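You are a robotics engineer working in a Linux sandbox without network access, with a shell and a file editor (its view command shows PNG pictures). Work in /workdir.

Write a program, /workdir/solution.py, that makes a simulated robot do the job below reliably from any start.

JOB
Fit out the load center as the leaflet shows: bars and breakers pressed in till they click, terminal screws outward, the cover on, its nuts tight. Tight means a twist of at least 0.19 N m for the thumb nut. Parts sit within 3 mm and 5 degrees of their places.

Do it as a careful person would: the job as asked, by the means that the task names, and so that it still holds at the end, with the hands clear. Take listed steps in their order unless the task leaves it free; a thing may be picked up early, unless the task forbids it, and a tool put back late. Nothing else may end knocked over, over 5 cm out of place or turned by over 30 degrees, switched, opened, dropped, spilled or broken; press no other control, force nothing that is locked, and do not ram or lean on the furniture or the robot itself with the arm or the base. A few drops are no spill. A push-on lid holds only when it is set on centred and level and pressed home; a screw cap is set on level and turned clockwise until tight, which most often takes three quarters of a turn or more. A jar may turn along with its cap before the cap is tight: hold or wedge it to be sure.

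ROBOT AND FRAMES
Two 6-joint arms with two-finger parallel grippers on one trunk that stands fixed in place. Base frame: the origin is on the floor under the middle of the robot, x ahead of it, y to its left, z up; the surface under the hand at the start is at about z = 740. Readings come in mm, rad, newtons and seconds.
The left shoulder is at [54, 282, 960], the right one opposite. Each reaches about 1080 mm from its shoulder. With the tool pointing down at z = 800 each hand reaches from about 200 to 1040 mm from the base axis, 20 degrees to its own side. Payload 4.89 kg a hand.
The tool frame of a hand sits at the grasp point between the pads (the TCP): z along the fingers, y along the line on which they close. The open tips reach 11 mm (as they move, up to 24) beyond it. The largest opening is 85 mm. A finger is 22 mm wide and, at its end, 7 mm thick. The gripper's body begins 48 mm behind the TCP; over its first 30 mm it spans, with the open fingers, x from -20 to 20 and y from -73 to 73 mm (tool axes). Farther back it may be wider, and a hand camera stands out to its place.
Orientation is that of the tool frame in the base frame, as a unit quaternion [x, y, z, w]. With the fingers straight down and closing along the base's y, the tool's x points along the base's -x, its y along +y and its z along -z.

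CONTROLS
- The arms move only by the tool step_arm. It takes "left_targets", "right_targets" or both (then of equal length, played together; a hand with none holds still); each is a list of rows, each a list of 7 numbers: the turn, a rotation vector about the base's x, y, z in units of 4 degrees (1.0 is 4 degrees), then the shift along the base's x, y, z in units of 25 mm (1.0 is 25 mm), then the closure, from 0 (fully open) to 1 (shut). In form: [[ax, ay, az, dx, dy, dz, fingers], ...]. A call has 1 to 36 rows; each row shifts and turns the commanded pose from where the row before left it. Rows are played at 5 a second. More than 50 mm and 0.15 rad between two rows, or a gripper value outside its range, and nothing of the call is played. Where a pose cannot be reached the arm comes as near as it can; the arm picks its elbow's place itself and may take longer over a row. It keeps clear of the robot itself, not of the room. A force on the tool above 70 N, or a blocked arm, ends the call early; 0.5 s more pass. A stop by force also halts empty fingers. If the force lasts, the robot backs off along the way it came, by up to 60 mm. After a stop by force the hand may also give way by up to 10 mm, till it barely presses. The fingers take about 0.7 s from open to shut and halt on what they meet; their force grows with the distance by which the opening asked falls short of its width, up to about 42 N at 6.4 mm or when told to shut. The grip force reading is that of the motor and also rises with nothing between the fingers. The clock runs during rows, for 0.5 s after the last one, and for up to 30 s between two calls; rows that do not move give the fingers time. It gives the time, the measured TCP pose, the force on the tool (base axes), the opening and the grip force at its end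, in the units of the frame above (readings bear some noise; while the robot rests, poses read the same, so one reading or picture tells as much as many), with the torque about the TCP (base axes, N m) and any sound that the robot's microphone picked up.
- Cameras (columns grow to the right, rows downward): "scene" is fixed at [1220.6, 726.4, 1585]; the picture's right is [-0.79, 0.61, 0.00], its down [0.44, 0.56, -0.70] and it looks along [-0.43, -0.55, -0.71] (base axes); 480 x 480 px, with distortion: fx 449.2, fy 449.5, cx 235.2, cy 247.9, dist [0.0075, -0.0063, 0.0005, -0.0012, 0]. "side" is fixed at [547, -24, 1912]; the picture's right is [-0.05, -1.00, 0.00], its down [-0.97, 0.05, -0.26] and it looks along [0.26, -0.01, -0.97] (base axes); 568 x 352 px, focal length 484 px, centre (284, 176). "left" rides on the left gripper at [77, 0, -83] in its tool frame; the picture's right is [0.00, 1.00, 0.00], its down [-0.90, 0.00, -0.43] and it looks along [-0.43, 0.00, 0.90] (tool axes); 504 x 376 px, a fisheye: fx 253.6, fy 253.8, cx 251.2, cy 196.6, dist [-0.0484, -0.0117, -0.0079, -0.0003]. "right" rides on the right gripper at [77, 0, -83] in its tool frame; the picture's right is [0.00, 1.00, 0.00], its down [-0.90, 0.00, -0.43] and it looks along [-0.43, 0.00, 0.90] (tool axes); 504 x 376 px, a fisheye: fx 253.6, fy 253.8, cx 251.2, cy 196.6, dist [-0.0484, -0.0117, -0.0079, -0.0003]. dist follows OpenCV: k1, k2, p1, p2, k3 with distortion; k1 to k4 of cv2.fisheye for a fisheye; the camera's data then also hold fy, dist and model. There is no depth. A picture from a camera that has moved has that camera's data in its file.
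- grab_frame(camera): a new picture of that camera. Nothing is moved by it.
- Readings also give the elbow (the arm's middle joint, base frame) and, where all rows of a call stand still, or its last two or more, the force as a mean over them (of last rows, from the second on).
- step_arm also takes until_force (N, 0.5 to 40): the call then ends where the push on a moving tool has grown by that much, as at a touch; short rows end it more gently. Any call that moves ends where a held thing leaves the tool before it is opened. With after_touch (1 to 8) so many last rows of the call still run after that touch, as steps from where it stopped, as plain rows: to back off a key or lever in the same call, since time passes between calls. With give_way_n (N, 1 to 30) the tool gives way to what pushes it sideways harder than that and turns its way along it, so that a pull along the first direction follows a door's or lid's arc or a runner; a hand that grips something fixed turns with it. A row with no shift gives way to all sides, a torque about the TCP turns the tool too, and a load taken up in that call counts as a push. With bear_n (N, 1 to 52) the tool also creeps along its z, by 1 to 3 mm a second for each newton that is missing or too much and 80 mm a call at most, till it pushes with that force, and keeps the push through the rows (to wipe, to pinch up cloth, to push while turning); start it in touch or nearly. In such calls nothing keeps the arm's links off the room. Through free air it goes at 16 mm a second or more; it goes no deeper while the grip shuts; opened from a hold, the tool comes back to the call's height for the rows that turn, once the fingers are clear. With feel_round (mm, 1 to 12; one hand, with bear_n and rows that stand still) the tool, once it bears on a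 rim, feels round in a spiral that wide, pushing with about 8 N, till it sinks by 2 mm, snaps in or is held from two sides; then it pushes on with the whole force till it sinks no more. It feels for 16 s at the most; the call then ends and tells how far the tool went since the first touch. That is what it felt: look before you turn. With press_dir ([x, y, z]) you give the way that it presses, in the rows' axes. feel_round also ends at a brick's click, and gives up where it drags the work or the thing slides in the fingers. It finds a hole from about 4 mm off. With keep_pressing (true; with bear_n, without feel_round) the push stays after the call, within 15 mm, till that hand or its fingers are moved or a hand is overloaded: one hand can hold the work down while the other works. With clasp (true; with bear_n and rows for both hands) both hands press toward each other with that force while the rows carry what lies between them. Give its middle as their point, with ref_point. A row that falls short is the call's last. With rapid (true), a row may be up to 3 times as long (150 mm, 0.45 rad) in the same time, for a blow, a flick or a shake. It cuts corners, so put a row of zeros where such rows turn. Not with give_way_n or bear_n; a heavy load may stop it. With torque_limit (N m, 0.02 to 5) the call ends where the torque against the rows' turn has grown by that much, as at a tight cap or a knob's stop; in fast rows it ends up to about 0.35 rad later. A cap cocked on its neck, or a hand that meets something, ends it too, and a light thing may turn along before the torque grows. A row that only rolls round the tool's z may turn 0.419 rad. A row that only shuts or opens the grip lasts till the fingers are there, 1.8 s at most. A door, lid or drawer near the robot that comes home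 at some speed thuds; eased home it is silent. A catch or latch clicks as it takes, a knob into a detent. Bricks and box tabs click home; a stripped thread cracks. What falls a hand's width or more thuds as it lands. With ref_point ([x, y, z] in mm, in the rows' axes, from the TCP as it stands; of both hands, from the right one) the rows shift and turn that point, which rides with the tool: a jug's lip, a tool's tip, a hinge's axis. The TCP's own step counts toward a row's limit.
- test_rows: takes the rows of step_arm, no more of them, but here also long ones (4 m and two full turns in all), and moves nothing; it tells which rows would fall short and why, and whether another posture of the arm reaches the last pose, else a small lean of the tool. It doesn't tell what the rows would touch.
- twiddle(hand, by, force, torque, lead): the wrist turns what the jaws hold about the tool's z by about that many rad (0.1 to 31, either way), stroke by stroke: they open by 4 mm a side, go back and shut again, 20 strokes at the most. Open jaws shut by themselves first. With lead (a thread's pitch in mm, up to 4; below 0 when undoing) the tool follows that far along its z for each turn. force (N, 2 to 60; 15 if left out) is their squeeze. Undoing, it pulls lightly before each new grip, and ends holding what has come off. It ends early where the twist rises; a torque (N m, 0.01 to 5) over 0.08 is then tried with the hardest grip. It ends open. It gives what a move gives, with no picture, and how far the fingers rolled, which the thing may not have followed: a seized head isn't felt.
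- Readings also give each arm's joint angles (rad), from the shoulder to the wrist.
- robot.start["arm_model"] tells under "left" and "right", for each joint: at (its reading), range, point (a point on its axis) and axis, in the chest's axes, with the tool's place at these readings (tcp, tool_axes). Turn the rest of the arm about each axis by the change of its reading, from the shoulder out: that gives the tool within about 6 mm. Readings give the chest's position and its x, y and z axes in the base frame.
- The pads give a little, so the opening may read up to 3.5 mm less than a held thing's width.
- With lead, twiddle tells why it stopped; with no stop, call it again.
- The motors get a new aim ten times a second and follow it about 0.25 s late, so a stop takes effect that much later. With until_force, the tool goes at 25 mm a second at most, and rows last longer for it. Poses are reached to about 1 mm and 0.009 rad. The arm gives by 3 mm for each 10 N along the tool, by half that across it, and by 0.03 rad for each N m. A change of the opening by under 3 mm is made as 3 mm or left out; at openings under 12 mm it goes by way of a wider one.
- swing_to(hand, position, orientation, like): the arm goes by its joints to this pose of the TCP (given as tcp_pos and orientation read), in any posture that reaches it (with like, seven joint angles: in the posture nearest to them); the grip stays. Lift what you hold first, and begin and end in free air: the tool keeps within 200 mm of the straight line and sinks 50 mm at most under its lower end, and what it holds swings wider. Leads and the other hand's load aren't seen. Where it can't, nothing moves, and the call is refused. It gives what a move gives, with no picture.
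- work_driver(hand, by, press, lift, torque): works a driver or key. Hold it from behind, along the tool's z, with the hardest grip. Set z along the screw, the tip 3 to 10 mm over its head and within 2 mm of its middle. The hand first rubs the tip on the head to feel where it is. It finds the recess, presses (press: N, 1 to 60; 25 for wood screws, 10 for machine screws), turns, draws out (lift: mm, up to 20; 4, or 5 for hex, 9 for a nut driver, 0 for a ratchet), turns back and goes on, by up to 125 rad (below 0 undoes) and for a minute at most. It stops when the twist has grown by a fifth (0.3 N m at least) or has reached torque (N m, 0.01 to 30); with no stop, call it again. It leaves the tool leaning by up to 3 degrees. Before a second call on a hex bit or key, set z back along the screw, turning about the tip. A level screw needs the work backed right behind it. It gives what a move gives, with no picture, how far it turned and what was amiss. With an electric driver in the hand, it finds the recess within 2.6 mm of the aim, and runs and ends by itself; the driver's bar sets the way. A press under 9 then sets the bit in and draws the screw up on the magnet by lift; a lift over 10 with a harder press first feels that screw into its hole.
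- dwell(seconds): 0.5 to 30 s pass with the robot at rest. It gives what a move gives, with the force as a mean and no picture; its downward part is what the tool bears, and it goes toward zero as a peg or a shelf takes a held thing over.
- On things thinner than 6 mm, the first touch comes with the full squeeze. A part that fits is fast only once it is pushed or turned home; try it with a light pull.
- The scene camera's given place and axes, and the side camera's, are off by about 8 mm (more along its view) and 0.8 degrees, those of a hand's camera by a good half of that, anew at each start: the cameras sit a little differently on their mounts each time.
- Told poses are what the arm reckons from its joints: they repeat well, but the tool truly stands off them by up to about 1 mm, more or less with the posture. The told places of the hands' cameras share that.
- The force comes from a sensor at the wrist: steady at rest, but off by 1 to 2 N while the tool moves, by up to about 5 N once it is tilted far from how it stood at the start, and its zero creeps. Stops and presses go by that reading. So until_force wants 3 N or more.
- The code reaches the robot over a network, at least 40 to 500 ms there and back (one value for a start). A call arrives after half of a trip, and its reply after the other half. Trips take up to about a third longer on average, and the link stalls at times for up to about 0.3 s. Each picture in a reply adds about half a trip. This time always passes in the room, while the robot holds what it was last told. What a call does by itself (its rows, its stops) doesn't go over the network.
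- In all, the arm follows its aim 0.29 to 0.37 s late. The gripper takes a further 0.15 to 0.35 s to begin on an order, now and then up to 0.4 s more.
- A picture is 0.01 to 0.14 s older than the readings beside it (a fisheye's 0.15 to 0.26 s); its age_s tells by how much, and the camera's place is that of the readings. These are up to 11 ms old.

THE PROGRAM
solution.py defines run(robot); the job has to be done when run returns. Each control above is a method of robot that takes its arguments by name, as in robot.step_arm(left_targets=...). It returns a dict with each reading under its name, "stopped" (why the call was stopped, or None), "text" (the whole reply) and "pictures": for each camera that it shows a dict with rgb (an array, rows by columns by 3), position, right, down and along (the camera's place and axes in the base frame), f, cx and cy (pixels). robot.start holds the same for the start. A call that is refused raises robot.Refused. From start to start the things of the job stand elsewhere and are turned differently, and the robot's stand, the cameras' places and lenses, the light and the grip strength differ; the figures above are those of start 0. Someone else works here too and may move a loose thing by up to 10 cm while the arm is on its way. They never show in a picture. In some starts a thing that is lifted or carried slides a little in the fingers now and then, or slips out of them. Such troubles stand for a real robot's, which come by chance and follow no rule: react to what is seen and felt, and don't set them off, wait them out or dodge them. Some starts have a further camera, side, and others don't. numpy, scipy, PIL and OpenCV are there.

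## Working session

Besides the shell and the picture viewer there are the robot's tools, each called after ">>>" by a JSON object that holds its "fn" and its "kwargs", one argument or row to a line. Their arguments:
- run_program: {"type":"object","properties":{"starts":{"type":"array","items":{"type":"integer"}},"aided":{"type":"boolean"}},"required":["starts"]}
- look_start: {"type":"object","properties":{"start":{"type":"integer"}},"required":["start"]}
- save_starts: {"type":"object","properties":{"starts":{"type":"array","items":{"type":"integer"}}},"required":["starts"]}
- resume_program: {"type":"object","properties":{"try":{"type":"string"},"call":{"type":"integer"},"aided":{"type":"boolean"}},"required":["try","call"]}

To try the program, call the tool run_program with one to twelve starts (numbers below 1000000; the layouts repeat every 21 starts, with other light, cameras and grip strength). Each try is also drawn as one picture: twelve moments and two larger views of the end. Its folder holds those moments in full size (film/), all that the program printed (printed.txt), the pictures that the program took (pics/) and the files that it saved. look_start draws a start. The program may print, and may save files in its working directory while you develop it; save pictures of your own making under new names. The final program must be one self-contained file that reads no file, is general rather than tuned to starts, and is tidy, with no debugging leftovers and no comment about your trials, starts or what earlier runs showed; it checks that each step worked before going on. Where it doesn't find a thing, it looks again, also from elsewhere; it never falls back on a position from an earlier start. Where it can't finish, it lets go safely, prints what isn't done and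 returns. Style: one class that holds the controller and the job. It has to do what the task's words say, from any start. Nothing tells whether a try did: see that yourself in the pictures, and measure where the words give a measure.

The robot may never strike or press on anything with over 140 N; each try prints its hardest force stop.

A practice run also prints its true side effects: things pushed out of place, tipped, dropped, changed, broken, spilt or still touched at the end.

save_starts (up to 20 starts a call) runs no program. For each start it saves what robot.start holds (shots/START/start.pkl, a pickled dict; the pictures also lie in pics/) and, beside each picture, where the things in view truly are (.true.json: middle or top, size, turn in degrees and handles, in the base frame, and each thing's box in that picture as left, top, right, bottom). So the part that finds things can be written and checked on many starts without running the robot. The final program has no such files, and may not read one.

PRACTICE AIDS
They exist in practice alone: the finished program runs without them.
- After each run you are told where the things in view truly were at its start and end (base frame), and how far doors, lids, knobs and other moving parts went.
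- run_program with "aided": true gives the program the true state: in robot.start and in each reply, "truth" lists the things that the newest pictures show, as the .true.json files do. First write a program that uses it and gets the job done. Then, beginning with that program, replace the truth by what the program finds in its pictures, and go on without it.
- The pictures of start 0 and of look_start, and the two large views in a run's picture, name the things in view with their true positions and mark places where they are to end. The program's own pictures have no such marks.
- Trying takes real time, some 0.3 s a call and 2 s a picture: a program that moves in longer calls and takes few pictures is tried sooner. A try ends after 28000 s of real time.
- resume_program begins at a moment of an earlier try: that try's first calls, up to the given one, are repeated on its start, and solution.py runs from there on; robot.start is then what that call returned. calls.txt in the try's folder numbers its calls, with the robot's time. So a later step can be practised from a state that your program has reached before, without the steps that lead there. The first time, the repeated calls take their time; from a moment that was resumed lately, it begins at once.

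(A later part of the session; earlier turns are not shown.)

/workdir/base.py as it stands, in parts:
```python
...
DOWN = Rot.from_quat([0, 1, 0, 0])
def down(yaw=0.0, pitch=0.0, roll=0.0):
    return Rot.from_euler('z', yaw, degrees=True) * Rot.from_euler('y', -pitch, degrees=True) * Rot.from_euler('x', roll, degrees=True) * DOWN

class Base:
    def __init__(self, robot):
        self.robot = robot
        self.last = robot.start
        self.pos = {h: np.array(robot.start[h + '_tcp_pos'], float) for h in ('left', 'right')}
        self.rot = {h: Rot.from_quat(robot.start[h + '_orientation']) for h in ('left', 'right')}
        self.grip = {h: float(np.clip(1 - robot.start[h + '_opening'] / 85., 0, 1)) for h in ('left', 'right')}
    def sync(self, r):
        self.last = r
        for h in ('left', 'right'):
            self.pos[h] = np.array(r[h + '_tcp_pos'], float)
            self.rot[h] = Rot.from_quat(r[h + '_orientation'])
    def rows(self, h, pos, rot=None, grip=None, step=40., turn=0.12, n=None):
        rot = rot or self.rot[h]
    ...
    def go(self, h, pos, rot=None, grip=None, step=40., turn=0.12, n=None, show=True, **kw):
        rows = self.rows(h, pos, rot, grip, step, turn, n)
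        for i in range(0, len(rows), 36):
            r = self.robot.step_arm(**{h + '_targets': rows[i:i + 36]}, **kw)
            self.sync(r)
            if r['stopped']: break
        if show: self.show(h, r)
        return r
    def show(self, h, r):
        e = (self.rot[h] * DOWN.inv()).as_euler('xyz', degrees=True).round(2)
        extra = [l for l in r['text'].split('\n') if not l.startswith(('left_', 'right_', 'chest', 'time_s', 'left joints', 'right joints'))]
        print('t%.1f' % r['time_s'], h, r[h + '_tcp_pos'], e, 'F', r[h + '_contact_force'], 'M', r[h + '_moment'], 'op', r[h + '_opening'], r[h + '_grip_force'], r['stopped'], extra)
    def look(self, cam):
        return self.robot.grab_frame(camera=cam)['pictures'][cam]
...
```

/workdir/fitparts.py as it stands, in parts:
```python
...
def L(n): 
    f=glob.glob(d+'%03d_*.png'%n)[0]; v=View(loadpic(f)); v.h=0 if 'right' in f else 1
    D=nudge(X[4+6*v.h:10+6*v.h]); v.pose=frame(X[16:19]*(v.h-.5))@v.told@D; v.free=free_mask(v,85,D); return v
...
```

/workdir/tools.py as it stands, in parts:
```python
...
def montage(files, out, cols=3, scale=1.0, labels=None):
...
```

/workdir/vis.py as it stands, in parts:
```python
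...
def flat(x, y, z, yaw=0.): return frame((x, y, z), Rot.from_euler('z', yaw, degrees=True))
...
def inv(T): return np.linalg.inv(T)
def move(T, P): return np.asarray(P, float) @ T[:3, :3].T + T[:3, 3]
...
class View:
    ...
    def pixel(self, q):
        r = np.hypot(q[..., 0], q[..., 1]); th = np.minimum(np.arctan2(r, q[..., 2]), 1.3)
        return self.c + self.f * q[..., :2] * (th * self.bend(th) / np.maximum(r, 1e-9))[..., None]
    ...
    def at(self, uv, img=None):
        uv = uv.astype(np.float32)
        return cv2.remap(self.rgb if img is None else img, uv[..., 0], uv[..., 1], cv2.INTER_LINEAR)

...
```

View /workdir/tmp/m1.png

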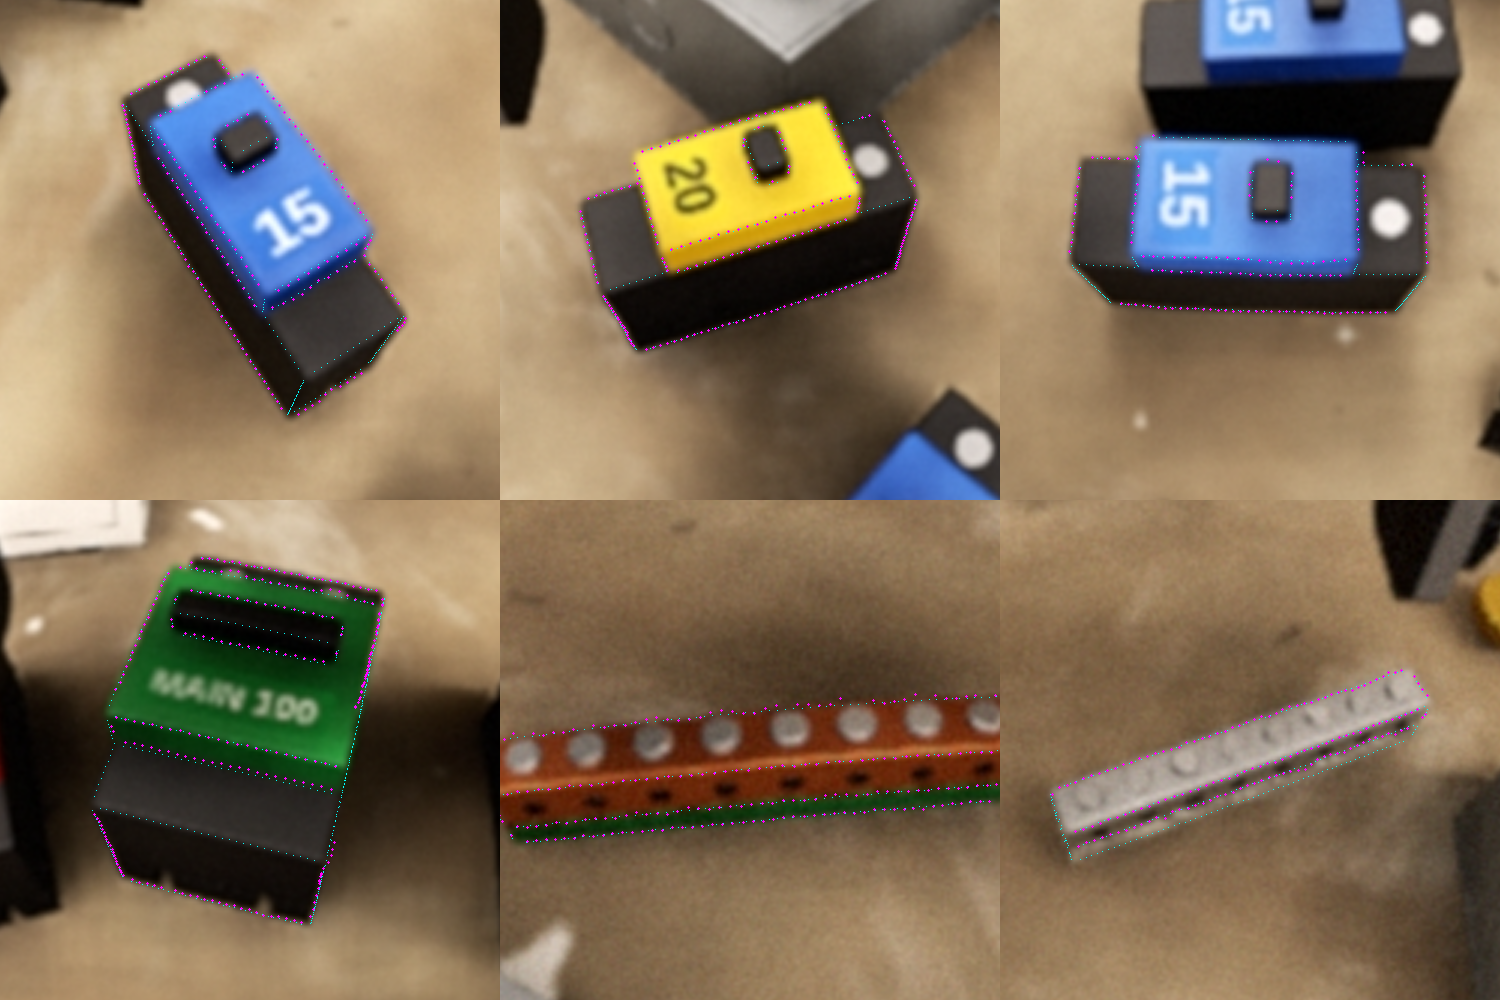

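View /workdir/tmp/m2.png

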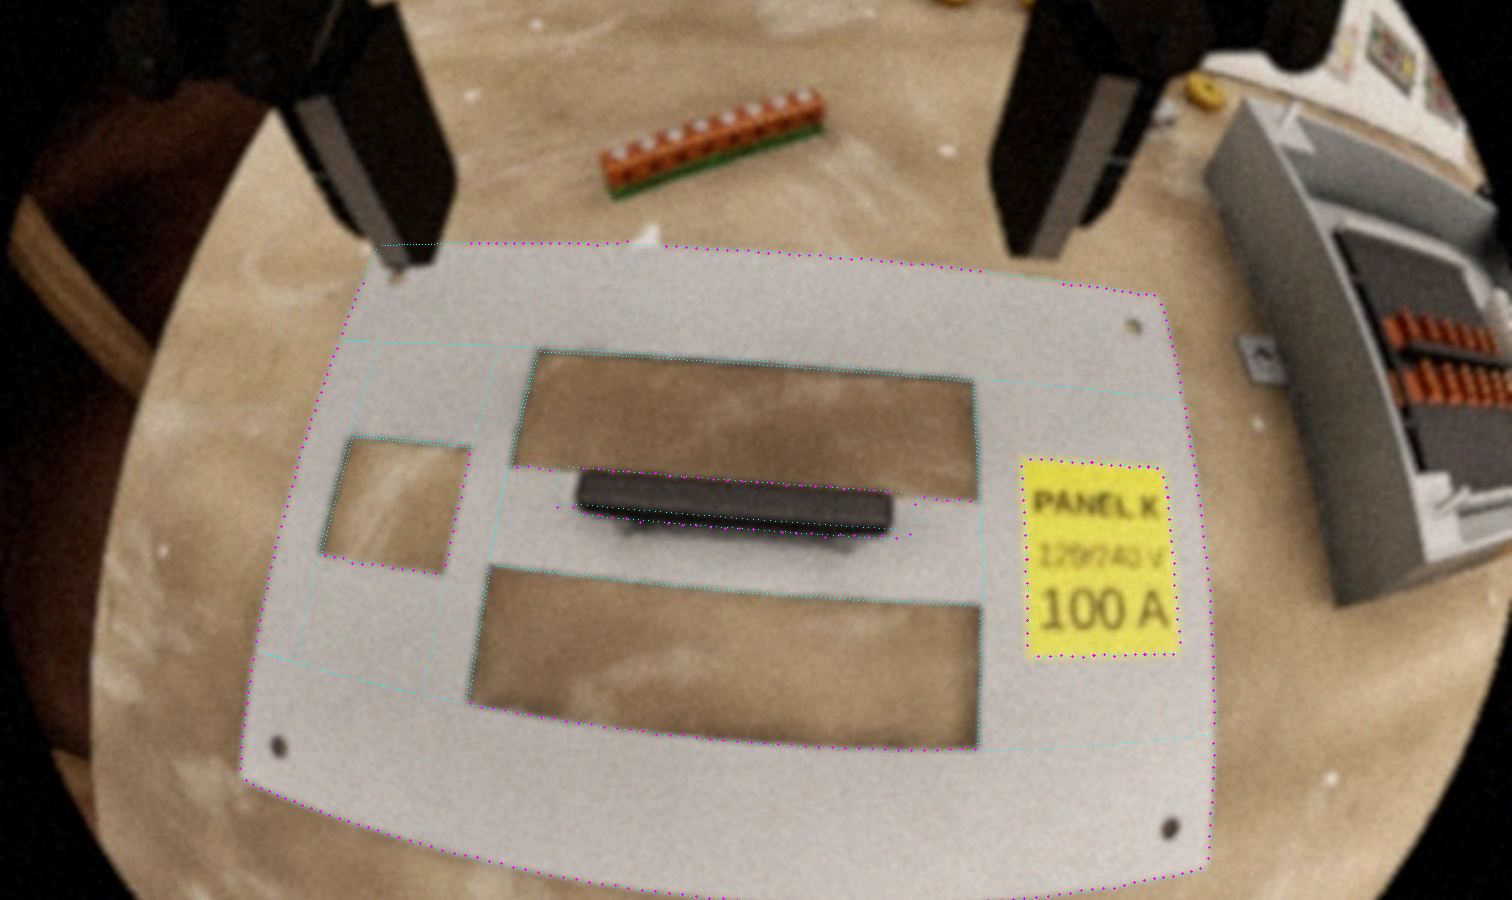

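```bash
cd /workdir
cat > tmp/a.py <<'EOF'
import sys; sys.path.insert(0,'/workdir')
from fitparts import *
def patch(v,T,c,half=20,s=6,axes=((1,0,0),(0,1,0))):
    a=np.arange(half,-half-1e-6,-1/s); A,B=np.meshgrid(a,a,indexing='ij')
    P=np.array(c)+A[...,None]*np.array(axes[0])+B[...,None]*np.array(axes[1])
    im=v.at(v.pixel(move(inv(v.pose)@T,P))).astype(np.uint8)
    for k in range(0,2*half+1,5):
        im[k*s,::6]=(0,255,255); im[::6,k*s]=(0,255,255)
    im[half*s,::2]=(255,0,0); im[::2,half*s]=(255,0,0)
    return im[...,::-1]
B=flat(819.97,0.25,740,0.04); C=flat(748.77,410.65,740,-5.04)
ims=[]
for n,c in ((17,(-99,-154)),(19,(-99,-154)),(33,(-99,-154)),(31,(99,-154)),(9,(99,-154)),(124,(-99,154))): ims.append(patch(L(n),B,(*c,61)))
for n,c in ((17,(-99,-154)),(19,(-99,-154)),(33,(-99,-154)),(31,(99,-154)),(9,(99,-154)),(124,(-99,154))): ims.append(patch(L(n),B,(*c,79)))
for n,c in ((136,(-99,-154)),(132,(-99,-154)),(132,(-99,154)),(134,(99,-154)),(141,(99,154)),(141,(-99,154))): ims.append(patch(L(n),C,(*c,2.5)))
for n,c in ((150,(1004,136)),(153,(1004,136)),(150,(1076,228)),(153,(1076,228))): ims.append(patch(L(n),np.eye(4),(*c,754)))
ims.append(patch(L(42),flat(630.45,-302.29,740,-1.28),(-38,0,10),axes=((0,0,1),(0,1,0))))
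ims.append(patch(L(59),flat(969.63,-305.27,740,-14.49),(-38,13.1,10),axes=((0,0,1),(0,1,0)))); ims[-1]=(255*(ims[-1]/255)**.5).astype(np.uint8); ims[-2]=(255*(ims[-2]/255)**.5).astype(np.uint8)
montage(ims,'tmp/m1.png',6)
EOF
python3 tmp/a.py
```

```text
(no output)
```

View /workdir/tmp/m1.png

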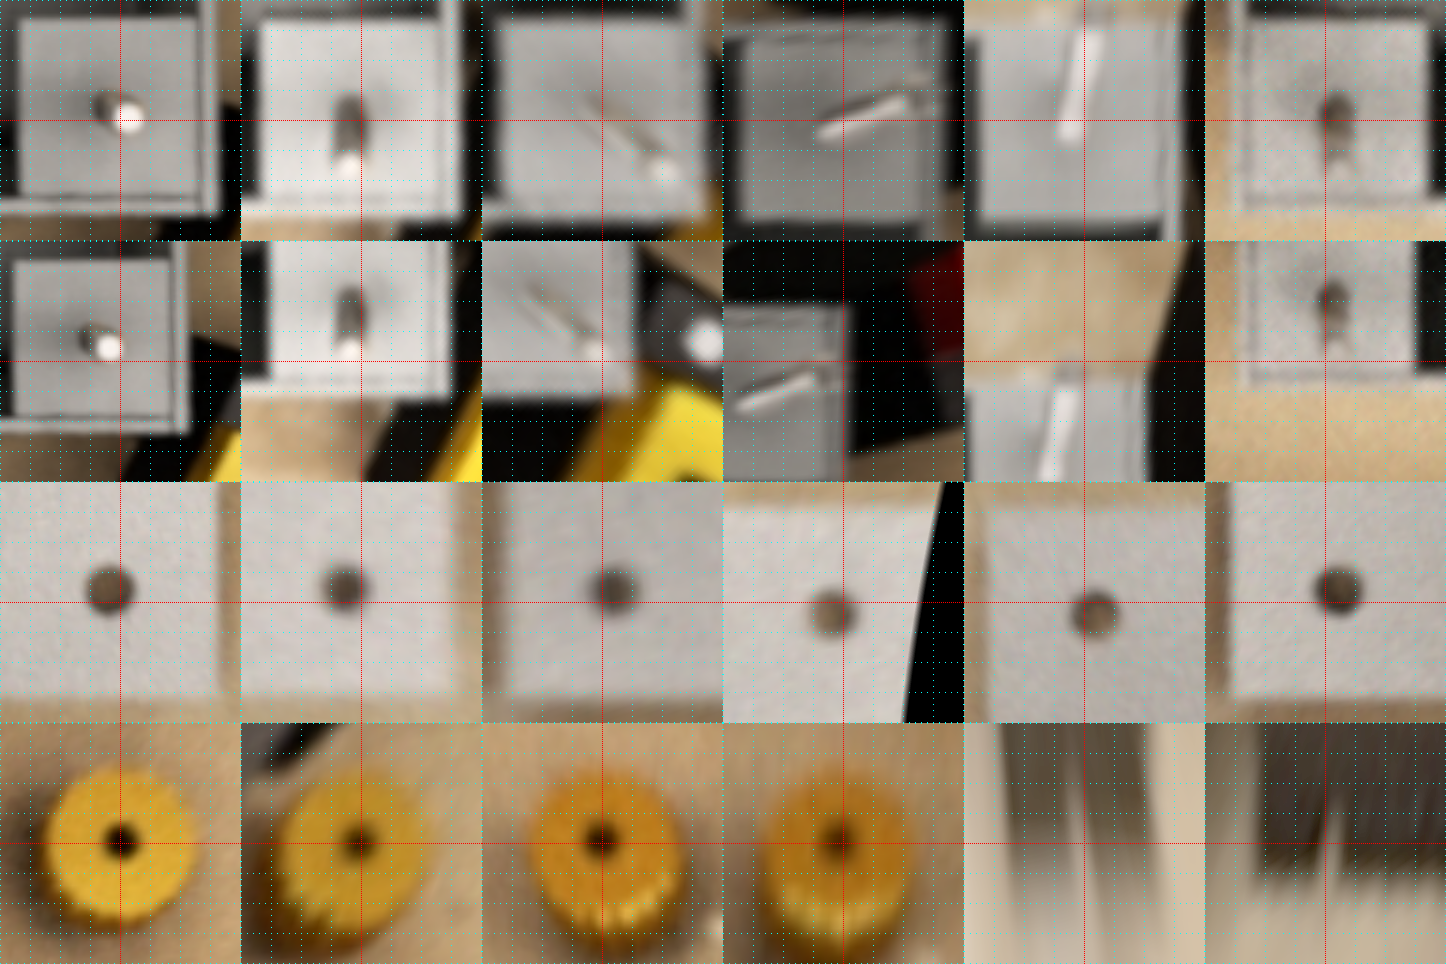

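```bash
cd /workdir
python3 - <<'EOF'
s=open('/workdir/base.py').read()
s=s.replace("r['stopped'], extra)","(r['stopped'] or '')[:70], [e[:200] for e in extra if not e.startswith('stopped')])")
open('/workdir/base.py','w').write(s)
EOF
cat > ex1.py <<'EOF'
def run(robot):
    b = Base(robot); h = 'right'
    def rel(d, n=1, **kw):
        r = robot.step_arm(right_targets=[[0, 0, 0, d[0] / 25 / n, d[1] / 25 / n, d[2] / 25 / n, b.grip[h]]] * n, **kw); b.sync(r); b.show(h, r); return r
    b.go(h, [728, -360, 900], down(62))
    r = robot.dwell(seconds=0.5); b.sync(r); b.show(h, r)
    print('x steps')
    for i in range(5): rel([.5, 0, 0])
    for i in range(4): rel([-.5, 0, 0])
    print('updown')
    for i in range(3): rel([0, 0, 20]); rel([0, 0, -20])
    print('grasp')
    b.go(h, [728, -360.3, 840], down(62), grip=1 - 56 / 85)
    b.go(h, [728, -360.3, 808], down(62), step=10)
    rel([0, 0, 0], 1); b.grip[h] = 1; rel([0, 0, 0], 1); b.look(h)
    b.go(h, [728, -360.3, 890], down(62), step=25); b.look(h)
    b.go(h, [779, -65.4, 890], down(-90))
    b.go(h, [779, -65.4, 840], down(-90)); b.look(h)
    rel([0, 0, -22], 11, until_force=4); b.look(h)
    for i in range(8):
        r = rel([0, 0, -2], 1)
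        if r['right_contact_force'][2] > 45: break
    b.look(h)
    b.grip[h] = 1 - 56 / 85; rel([0, 0, 0], 1); rel([0, 0, 40], 2); b.look(h)
EOF
cat base.py ex1.py > solution.py
```

```text
(no output)
```

>>> {"fn": "run_program", "kwargs": {
  "starts": [0]
}}

```text
start 0: the program ran to its end; ended at 48 s after 41 calls; force stops 0; side effects: none; picture: runs/005_start0/film.png
truly, at the start (base frame, mm): panel cover middle [749.0, 410.0, 759.0], turned -95.0 degrees; double breaker middle [959.0, -221.0, 773.0], turned -74.0 degrees; branch breaker middle [837.0, -295.0, 773.0], turned -81.0 degrees; branch breaker middle [642.0, -258.0, 773.0], turned -87.0 degrees; branch breaker middle [842.0, -422.0, 773.0], turned -73.0 degrees; branch breaker middle [679.0, -182.0, 773.0], turned -116.0 degrees; branch breaker middle [728.0, -360.0, 773.0], turned -118.0 degrees; branch breaker middle [825.0, -223.0, 773.0], turned -97.0 degrees; double breaker middle [949.0, -399.0, 773.0], turned -92.0 degrees; branch breaker middle [630.0, -303.0, 773.0], turned -91.0 degrees; branch breaker middle [855.0, -356.0, 773.0], turned -81.0 degrees; main breaker middle [970.0, -306.0, 773.0], turned -105.0 degrees; neutral bar middle [949.0, 227.0, 750.0], turned 21.0 degrees; ground bar middle [920.0, 419.0, 750.0], turned 25.0 degrees; thumb nut middle [1004.0, 136.0, 747.0], turned -85.0 degrees; thumb nut middle [1076.0, 228.0, 747.0], turned -71.0 degrees
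truly, at the end (base frame, mm): panel cover middle [749.0, 410.0, 759.0], turned -95.0 degrees; double breaker middle [959.0, -221.0, 773.0], turned -74.0 degrees; branch breaker middle [837.0, -295.0, 773.0], turned -81.0 degrees; branch breaker middle [642.0, -258.0, 773.0], turned -87.0 degrees; branch breaker middle [842.0, -422.0, 773.0], turned -73.0 degrees; branch breaker middle [679.0, -182.0, 773.0], turned -116.0 degrees; branch breaker middle [779.0, -66.0, 787.0], turned 90.0 degrees; branch breaker middle [825.0, -223.0, 773.0], turned -97.0 degrees; double breaker middle [949.0, -399.0, 773.0], turned -92.0 degrees; branch breaker middle [630.0, -303.0, 773.0], turned -91.0 degrees; branch breaker middle [855.0, -356.0, 773.0], turned -81.0 degrees; main breaker middle [970.0, -306.0, 773.0], turned -105.0 degrees; neutral bar middle [949.0, 227.0, 750.0], turned 21.0 degrees; ground bar middle [920.0, 419.0, 750.0], turned 25.0 degrees; thumb nut middle [1004.0, 136.0, 747.0], turned -85.0 degrees; thumb nut middle [1076.0, 228.0, 747.0], turned -71.0 degrees
7, 920.2] [1.60e-01 4.00e-02 6.21e+01] F [0.0, 0.1, -0.4] M [0.0, 0.0, -0.01] op 85.1 0.0  []
t18.5 right [728.5, -359.6, 899.8] [1.60e-01 4.00e-02 6.21e+01] F [-0.3, 0.2, 0.2] M [-0.03, -0.06, 0.0] op 85.1 0.0  []
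grasp
t19.7 right [727.8, -360.3, 840.0] [1.60e-01 4.00e-02 6.21e+01] F [0.2, 0.1, -0.1] M [-0.01, 0.03, 0.01] op 56.4 0.1  []
t21.3 right [728.0, -360.7, 807.8] [-0.29  0.18 62.01] F [0.1, 0.3, 0.1] M [-0.06, 0.01, 0.01] op 56.0 0.1  []
t22.2 right [728.1, -360.7, 807.9] [-0.39  0.24 62.01] F [0.2, 0.1, -0.1] M [-0.04, 0.03, 0.0] op 56.0 0.1  []
t24.4 right [728.0, -360.7, 807.9] [-0.29  0.18 62.1 ] F [0.2, -0.1, 0.1] M [-0.01, 0.01, 0.01] op 44.1 41.4  []
t26.2 right [728.5, -360.2, 890.3] [ 0.    0.   61.49] F [-0.3, -0.1, -1.8] M [0.01, -0.05, -0.01] op 44.1 41.9  []
t31.8 right [778.7, -66.1, 890.3] [ -0.16  -0.49 -89.68] F [0.2, 0.0, -1.1] M [0.01, 0.02, -0.01] op 44.1 41.6  []
t33.0 right [778.9, -65.6, 840.0] [  0.32   0.   -90.16] F [-0.3, 0.1, -1.1] M [0.0, -0.03, 0.0] op 44.1 41.4  []
t36.1 right [778.8, -65.4, 823.7] [-8.000e-02  2.400e-01 -9.016e+01] F [-0.6, 0.3, 0.8] M [-0.05, -0.06, 0.0] op 44.1 41.4 stopped in row 11 (right hand): the force on the tool changed by as mu []
t37.3 right [778.9, -65.4, 823.6] [-8.000e-02  2.400e-01 -9.016e+01] F [-0.8, -0.2, 4.0] M [-0.02, 0.01, -0.01] op 44.1 41.7  []
t38.2 right [778.9, -65.3, 823.6] [-8.000e-02  2.400e-01 -9.016e+01] F [-1.9, -0.4, 7.8] M [-0.05, 0.03, 0.01] op 44.1 41.6  []
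t39.2 right [779.0, -65.2, 823.5] [-8.000e-02  2.400e-01 -9.016e+01] F [-2.3, -0.8, 12.0] M [-0.07, 0.14, 0.0] op 44.1 41.7  []
t40.2 right [779.0, -65.1, 823.4] [-8.000e-02  2.400e-01 -9.016e+01] F [-3.0, -0.9, 13.9] M [-0.09, 0.14, 0.0] op 44.1 41.6  []
t41.2 right [778.7, -65.0, 822.6] [-2.400e-01  8.000e-02 -9.016e+01] F [-4.2, -1.4, 16.7] M [-0.12, 0.21, 0.0] op 44.1 41.4  ['heard: snap']
t42.2 right [778.7, -65.0, 822.6] [-2.400e-01  8.000e-02 -9.016e+01] F [-4.1, -1.4, 19.6] M [-0.16, 0.28, 0.01] op 44.1 41.6  []
t43.1 right [778.7, -65.0, 822.6] [-2.400e-01  8.000e-02 -9.016e+01] F [-4.9, -1.7, 23.5] M [-0.19, 0.35, 0.02] op 44.1 41.8  []
t44.1 right [778.7, -65.0, 822.6] [-2.400e-01  8.000e-02 -9.016e+01] F [-6.0, -2.2, 26.9] M [-0.19, 0.37, 0.01] op 44.1 42.0  []
t46.7 right [778.7, -65.0, 822.6] [-2.400e-01  8.000e-02 -9.016e+01] F [-0.4, 0.1, 0.2] M [-0.01, -0.06, 0.01] op 56.0 0.0  []
t47.9 right [778.5, -65.3, 847.5] [ -0.     0.49 -90.16] F [-0.4, 0.0, -0.3] M [0.0, -0.05, 0.0] op 56.0 0.1  []
```

```bash
cd /workdir && cut -c1-220 runs/005_start0/printed.txt | head -30
```

```text
t2.7 right [727.8, -360.2, 900.1] [6.000e-02 1.000e-01 6.226e+01] F [-0.5, 0.1, -0.2] M [-0.01, -0.07, 0.0] op 85.1 0.0  []
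t3.9 right [727.6, -360.2, 900.1] [1.60e-01 4.00e-02 6.21e+01] F [-0.4, -0.1, -0.1] M [0.01, -0.06, 0.0] op 85.1 0.1  []
x steps
t4.8 right [727.6, -360.2, 900.0] [1.60e-01 4.00e-02 6.21e+01] F [-0.5, 0.2, -0.2] M [-0.03, -0.08, 0.0] op 85.1 0.0  []
t5.8 right [729.0, -360.0, 899.6] [1.60e-01 4.00e-02 6.21e+01] F [-0.1, 0.2, 0.0] M [-0.04, -0.02, -0.01] op 85.1 0.1  []
t6.8 right [729.0, -360.0, 899.7] [1.60e-01 4.00e-02 6.21e+01] F [-0.2, 0.3, 0.1] M [-0.05, -0.01, -0.01] op 85.1 0.1  []
t7.8 right [729.7, -360.6, 899.8] [1.60e-01 4.00e-02 6.21e+01] F [0.0, 0.1, 0.1] M [-0.03, 0.0, -0.01] op 85.1 0.0  []
t8.7 right [730.3, -359.9, 899.8] [1.60e-01 4.00e-02 6.21e+01] F [-0.2, 0.0, -0.5] M [0.0, -0.02, -0.01] op 85.1 0.2  []
t9.7 right [730.3, -360.0, 899.9] [1.60e-01 4.00e-02 6.21e+01] F [0.1, 0.2, -0.1] M [-0.03, 0.02, 0.0] op 85.1 0.0  []
t10.7 right [728.9, -360.2, 899.9] [6.00e-02 1.00e-01 6.21e+01] F [0.2, -0.3, 0.1] M [0.04, 0.03, -0.01] op 85.1 0.1  []
t11.7 right [728.9, -360.1, 899.7] [1.60e-01 4.00e-02 6.21e+01] F [0.2, 0.2, -0.3] M [-0.03, 0.03, -0.01] op 85.1 0.0  []
t12.6 right [728.9, -360.1, 899.8] [1.60e-01 4.00e-02 6.21e+01] F [0.0, 0.2, -0.2] M [-0.03, 0.0, -0.01] op 85.1 0.0  []
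updown
t13.7 right [728.1, -359.9, 919.7] [1.60e-01 4.00e-02 6.21e+01] F [-0.1, 0.2, -0.4] M [-0.01, -0.02, -0.02] op 85.1 0.0  []
t14.7 right [728.3, -359.8, 900.5] [1.60e-01 4.00e-02 6.21e+01] F [0.1, 0.3, -0.7] M [-0.04, 0.01, 0.01] op 85.1 0.0  []
t15.7 right [728.3, -359.7, 919.4] [1.60e-01 4.00e-02 6.21e+01] F [-0.1, -0.3, -0.2] M [0.05, -0.02, 0.0] op 85.1 0.0  []
t16.6 right [728.3, -359.5, 900.0] [1.60e-01 4.00e-02 6.21e+01] F [0.0, -0.1, 0.1] M [0.02, 0.01, 0.0] op 85.1 0.0  []
t17.6 right [728.5, -359.7, 920.2] [1.60e-01 4.00e-02 6.21e+01] F [0.0, 0.1, -0.4] M [0.0, 0.0, -0.01] op 85.1 0.0  []
t18.5 right [728.5, -359.6, 899.8] [1.60e-01 4.00e-02 6.21e+01] F [-0.3, 0.2, 0.2] M [-0.03, -0.06, 0.0] op 85.1 0.0  []
grasp
t19.7 right [727.8, -360.3, 840.0] [1.60e-01 4.00e-02 6.21e+01] F [0.2, 0.1, -0.1] M [-0.01, 0.03, 0.01] op 56.4 0.1  []
t21.3 right [728.0, -360.7, 807.8] [-0.29  0.18 62.01] F [0.1, 0.3, 0.1] M [-0.06, 0.01, 0.01] op 56.0 0.1  []
t22.2 right [728.1, -360.7, 807.9] [-0.39  0.24 62.01] F [0.2, 0.1, -0.1] M [-0.04, 0.03, 0.0] op 56.0 0.1  []
t24.4 right [728.0, -360.7, 807.9] [-0.29  0.18 62.1 ] F [0.2, -0.1, 0.1] M [-0.01, 0.01, 0.01] op 44.1 41.4  []
t26.2 right [728.5, -360.2, 890.3] [ 0.    0.   61.49] F [-0.3, -0.1, -1.8] M [0.01, -0.05, -0.01] op 44.1 41.9  []
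t31.8 right [778.7, -66.1, 890.3] [ -0.16  -0.49 -89.68] F [0.2, 0.0, -1.1] M [0.01, 0.02, -0.01] op 44.1 41.6  []
t33.0 right [778.9, -65.6, 840.0] [  0.32   0.   -90.16] F [-0.3, 0.1, -1.1] M [0.0, -0.03, 0.0] op 44.1 41.4  []
t36.1 right [778.8, -65.4, 823.7] [-8.000e-02  2.400e-01 -9.016e+01] F [-0.6, 0.3, 0.8] M [-0.05, -0.06, 0.0] op 44.1 41.4 stopped in row 11 (right hand): the force on the tool changed by as mu []
t37.3 right [778.9, -65.4, 823.6] [-8.000e-02  2.400e-01 -9.016e+01] F [-0.8, -0.2, 4.0] M [-0.02, 0.01, -0.01] op 44.1 41.7  []
t38.2 right [778.9, -65.3, 823.6] [-8.000e-02  2.400e-01 -9.016e+01] F [-1.9, -0.4, 7.8] M [-0.05, 0.03, 0.01] op 44.1 41.6  []
```

```bash
cd /workdir
python3 -c "
from tools import *
fs=sorted(glob.glob('runs/005_start0/pics/*.png'))[4:]
ims=[cv2.imread(f)[::-1,::-1].copy() for f in fs]
montage(ims,'tmp/m1.png',3,1.0,labels=[f[-13:-4] for f in fs])
"
```

```text
(no output)
```

View /workdir/tmp/m1.png

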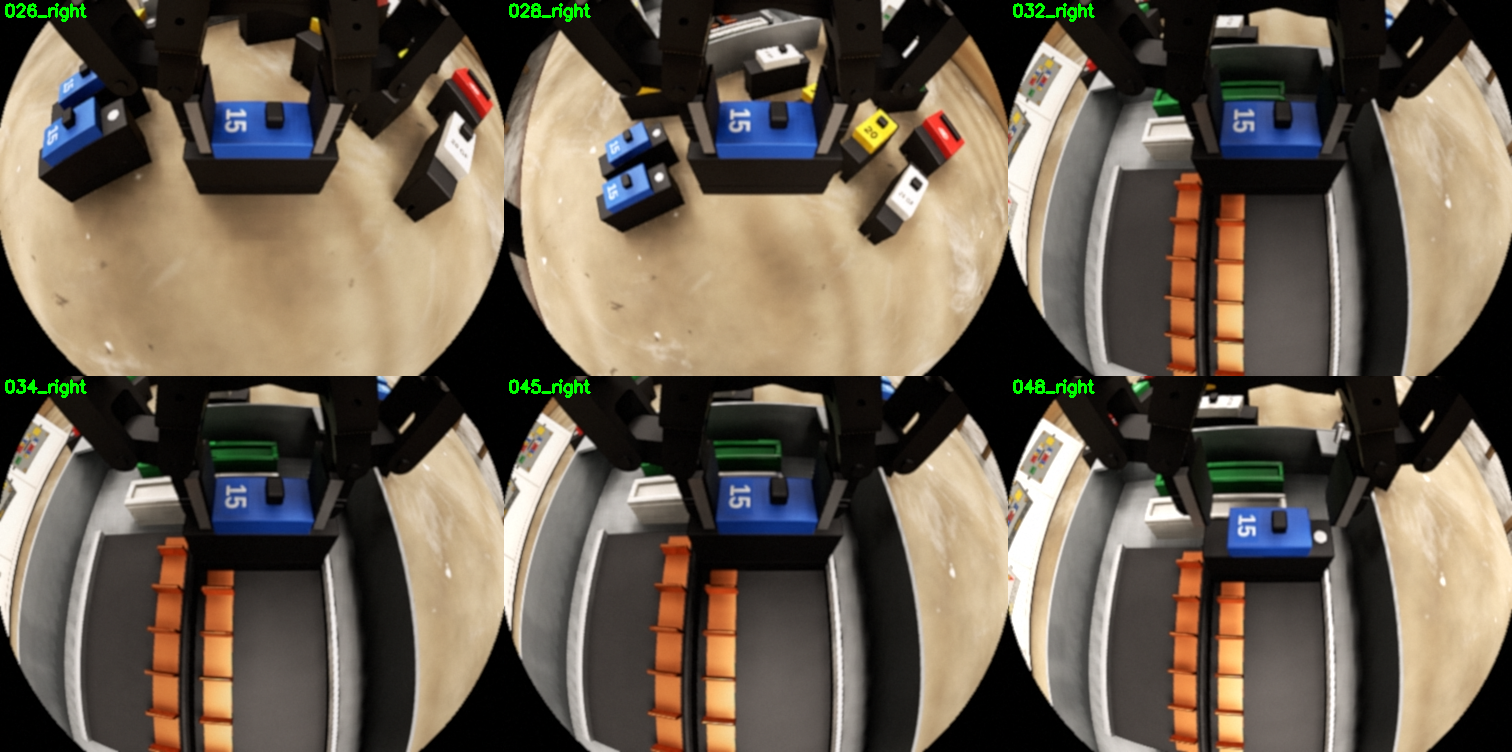

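```bash
cd /workdir && sed -n 24,30p runs/005_start0/calls.txt && python3 - <<'EOF'
s=open('/workdir/base.py').read()
s=s.replace("""    def sync(self, r):
        self.last = r
        for h in ('left', 'right'):
            self.pos[h] = np.array(r[h + '_tcp_pos'], float)
            self.rot[h] = Rot.from_quat(r[h + '_orientation'])
""","""    def sync(self, r, h):
        self.last = r
        self.pos[h] = np.array(r[h + '_tcp_pos'], float)
        self.rot[h] = Rot.from_quat(r[h + '_orientation'])
""")
s=s.replace("""            self.sync(r)
            if r['stopped']: break
""","""            self.last = r
            if r['stopped']: break
        if r['stopped'] or 'out of reach' in r['text'] or 'bear_n' in kw or 'give_way_n' in kw: self.sync(r, h)
        else: self.pos[h] = np.array(pos, float); self.rot[h] = rot or self.rot[h]
""")
s=s.replace("e = (self.rot[h] * DOWN.inv()).as_euler('xyz', degrees=True).round(2)","e = (Rot.from_quat(r[h + '_orientation']) * DOWN.inv()).as_euler('xyz', degrees=True).round(1).tolist()")
s=s.replace("(r['stopped'] or '')[:70], [e[:200]","(r['stopped'] or '')[:17], [e[:300]")
open('/workdir/base.py','w').write(s)
EOF
cat > ex1.py <<'EOF'
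def run(robot):
    b = Base(robot); h = 'right'; b.grip[h] = 1
    for dx, dy in [(0, .7), (0, -.7), (0, 1.3), (0, -1.3), (0, 2), (0, -2), (0, 3), (1, 0), (-1, 0), (1.7, 0), (-1.7, 0), (2.5, 0), (-2.5, 0)]:
        b.go(h, [779 + dx, -13.1 + .25 + dy, 840], down(-90), show=False); p = b.last[h + '_tcp_pos']
        print(dx, dy, p, end=' ')
        b.go(h, [779 + dx, -13.1 + .25 + dy, 820], step=2, until_force=5)
        b.go(h, b.pos[h] * [1, 1, 0] + [0, 0, 840], show=False)
    print('bear')
    b.go(h, [779, -13.1 + 2.5, 837], down(-90))
    b.go(h, b.pos[h], n=3, bear_n=30, feel_round=3)
    b.go(h, b.pos[h], n=1)
    b.go(h, b.pos[h], grip=1 - 56 / 85)
    b.go(h, b.pos[h] + [0, 0, 50]); b.look(h)
    b.go(h, [600, -400, 950], down())
    h = 'left'
    print('bar')
    b.go(h, [920.3, 420.4, 850], down(115.4), grip=1 - 30 / 85)
    b.go(h, [920.3, 420.4, 773], down(115.4), step=15)
    b.go(h, b.pos[h], grip=1); b.look(h)
    b.go(h, [920.3, 420.4, 850]); b.look(h)
    b.go(h, [600, 0, 850], down(0))
    b.go(h, [600, 0, 780]); b.go(h, [600, 0, 768], step=2, until_force=3)
    b.go(h, b.pos[h], grip=1 - 30 / 85); b.go(h, [600, 0, 850]); b.go(h, [600, 400, 950], grip=0)
    h = 'right'
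    b.go(h, [600, 0, 850], down(0), grip=1 - 30 / 85); b.go(h, [600, 0, 773], step=15); b.look(h)
    b.go(h, b.pos[h], grip=1); b.go(h, [600, 0, 860]); b.go(h, [820, -142.1, 860]); b.go(h, [820, -142.1, 812]); b.look(h)
    b.go(h, [820, -142.1, 795], step=2, until_force=4)
    for i in range(12):
        r = b.go(h, b.pos[h] - [0, 0, 2.5])
        if 'heard' in r['text']: break
    b.look(h)
    b.go(h, np.array(r[h + '_tcp_pos'])); b.go(h, b.pos[h], grip=1 - 20 / 85); b.go(h, [820, -142.1, 860]); b.look(h)
EOF
cat base.py ex1.py > solution.py
```

```text
24 26.4 s grab_frame
25 31.8 s step_arm
26 33.0 s step_arm
27 33.1 s grab_frame
28 36.1 s step_arm
29 36.2 s grab_frame
30 37.3 s step_arm
```

>>> {"fn": "resume_program", "kwargs": {
  "try": "runs/005_start0",
  "call": 26
}}

```text
start 0: the program ran to its end; ended at 170 s after 84 calls; force stops 0; side effects: none; picture: runs/006_start0/film.png
truly, at the start (base frame, mm): panel cover middle [749.0, 410.0, 759.0], turned -95.0 degrees; double breaker middle [959.0, -221.0, 773.0], turned -74.0 degrees; branch breaker middle [837.0, -295.0, 773.0], turned -81.0 degrees; branch breaker middle [642.0, -258.0, 773.0], turned -87.0 degrees; branch breaker middle [842.0, -422.0, 773.0], turned -73.0 degrees; branch breaker middle [679.0, -182.0, 773.0], turned -116.0 degrees; branch breaker middle [728.0, -360.0, 773.0], turned -118.0 degrees; branch breaker middle [825.0, -223.0, 773.0], turned -97.0 degrees; double breaker middle [949.0, -399.0, 773.0], turned -92.0 degrees; branch breaker middle [630.0, -303.0, 773.0], turned -91.0 degrees; branch breaker middle [855.0, -356.0, 773.0], turned -81.0 degrees; main breaker middle [970.0, -306.0, 773.0], turned -105.0 degrees; neutral bar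 middle [949.0, 227.0, 750.0], turned 21.0 degrees; ground bar middle [920.0, 419.0, 750.0], turned 25.0 degrees; thumb nut middle [1004.0, 136.0, 747.0], turned -85.0 degrees; thumb nut middle [1076.0, 228.0, 747.0], turned -71.0 degrees
truly, at the end (base frame, mm): panel cover middle [749.0, 410.0, 759.0], turned -95.0 degrees; double breaker middle [959.0, -221.0, 773.0], turned -74.0 degrees; branch breaker middle [837.0, -295.0, 773.0], turned -81.0 degrees; branch breaker middle [642.0, -258.0, 773.0], turned -87.0 degrees; branch breaker middle [842.0, -422.0, 773.0], turned -73.0 degrees; branch breaker middle [679.0, -182.0, 773.0], turned -116.0 degrees; branch breaker middle [780.0, -13.0, 787.0], turned 90.0 degrees; branch breaker middle [825.0, -223.0, 773.0], turned -97.0 degrees; double breaker middle [949.0, -399.0, 773.0], turned -92.0 degrees; branch breaker middle [630.0, -303.0, 773.0], turned -91.0 degrees; branch breaker middle [855.0, -356.0, 773.0], turned -81.0 degrees; main breaker middle [970.0, -306.0, 773.0], turned -105.0 degrees; neutral bar middle [949.0, 227.0, 750.0], turned 21.0 degrees; ground bar middle [849.0, -142.0, 785.0], turned -90.0 degrees; thumb nut middle [1004.0, 136.0, 747.0], turned -85.0 degrees; thumb nut middle [1076.0, 228.0, 747.0], turned -71.0 degrees
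.1 0.1  []
t144.4 right [601.9, 0.6, 844.6] [-0.1, -0.2, 0.2] F [-0.1, -0.3, -0.1] M [0.05, -0.04, 0.0] op 30.0 0.1  []
t146.4 right [601.8, 0.2, 768.5] [-0.0, -0.2, 0.2] F [-0.2, 0.1, -0.5] M [0.01, -0.03, 0.01] op 30.0 0.0  []
t147.9 right [601.7, -0.2, 768.5] [-0.0, -0.2, 0.2] F [-0.4, -0.2, 0.2] M [0.0, 0.06, 0.01] op 12.0 41.8  []
t149.3 right [601.9, -0.2, 855.4] [-0.0, -0.2, 0.2] F [0.1, 0.0, -1.3] M [0.01, 0.04, 0.0] op 12.0 42.1  []
t151.5 right [821.7, -142.5, 855.7] [0.1, -0.2, 0.2] F [-0.1, -0.1, -0.6] M [0.03, 0.01, 0.01] op 12.0 42.4  []
t152.7 right [822.0, -142.4, 807.3] [0.1, -0.2, 0.2] F [0.3, -0.2, -0.7] M [0.03, 0.06, 0.0] op 12.0 42.2  []
t154.5 right [822.0, -142.3, 804.2] [-0.0, -0.3, 0.2] F [-0.4, 0.0, 0.8] M [0.02, -0.12, 0.01] op 12.0 42.1 stopped in row 5  []
t155.5 right [822.0, -142.2, 804.0] [-0.0, -0.5, 0.2] F [-1.8, -0.3, 3.6] M [-0.03, -0.15, -0.03] op 12.0 41.8  []
t156.5 right [822.4, -142.2, 803.4] [-0.0, -1.0, 0.1] F [-3.5, -1.1, 7.9] M [0.02, -0.31, -0.04] op 12.0 41.7  []
t157.4 right [822.9, -141.9, 801.4] [-0.0, -1.0, 0.1] F [-3.8, -0.7, 8.9] M [-0.02, -0.29, -0.04] op 12.0 41.8  []
t158.4 right [822.5, -141.9, 800.4] [-0.0, -1.1, 0.2] F [-3.1, 0.4, 11.1] M [0.03, -0.33, -0.02] op 12.0 42.0  []
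t159.4 right [822.6, -141.9, 800.4] [0.1, -1.0, 0.2] F [-4.0, 0.3, 16.4] M [-0.02, -0.2, 0.0] op 12.0 41.8  []
t160.3 right [822.6, -141.9, 800.4] [0.1, -1.0, 0.2] F [-5.3, -0.1, 20.1] M [-0.02, -0.15, -0.03] op 12.0 42.1  []
t161.3 right [822.6, -141.9, 800.4] [0.1, -1.0, 0.2] F [-7.2, -0.5, 25.6] M [-0.03, -0.04, -0.02] op 12.0 41.4  []
t162.3 right [822.6, -141.9, 800.3] [0.1, -0.9, 0.2] F [-8.2, -0.9, 29.4] M [-0.01, 0.03, -0.02] op 12.0 41.7  []
t163.3 right [822.6, -141.9, 800.3] [0.1, -0.9, 0.2] F [-9.3, -1.2, 33.0] M [-0.03, 0.07, -0.03] op 12.0 41.4  []
t164.3 right [822.6, -141.9, 800.3] [0.1, -0.8, 0.2] F [-10.5, -1.8, 38.6] M [-0.02, 0.2, -0.01] op 12.0 42.1  []
t165.4 right [822.7, -141.9, 800.3] [0.1, -0.8, 0.2] F [-11.8, -1.8, 42.2] M [-0.06, 0.22, -0.01] op 12.0 41.6  []
t166.3 right [822.7, -141.9, 800.3] [0.1, -0.8, 0.2] F [-12.9, -2.2, 47.7] M [-0.1, 0.33, -0.01] op 12.0 41.6  []
t167.5 right [822.8, -141.9, 800.5] [0.1, -0.3, 0.2] F [0.3, 0.1, 0.6] M [0.01, -0.02, -0.01] op 12.0 41.9  []
t168.8 right [822.8, -141.9, 800.5] [0.1, -0.3, 0.2] F [0.2, 0.2, -0.1] M [-0.01, 0.03, -0.01] op 19.9 0.0  []
t170.0 right [819.7, -142.2, 859.6] [0.1, -0.3, 0.2] F [0.0, -0.1, -1.0] M [0.0, -0.01, -0.01] op 19.9 0.1  []
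```

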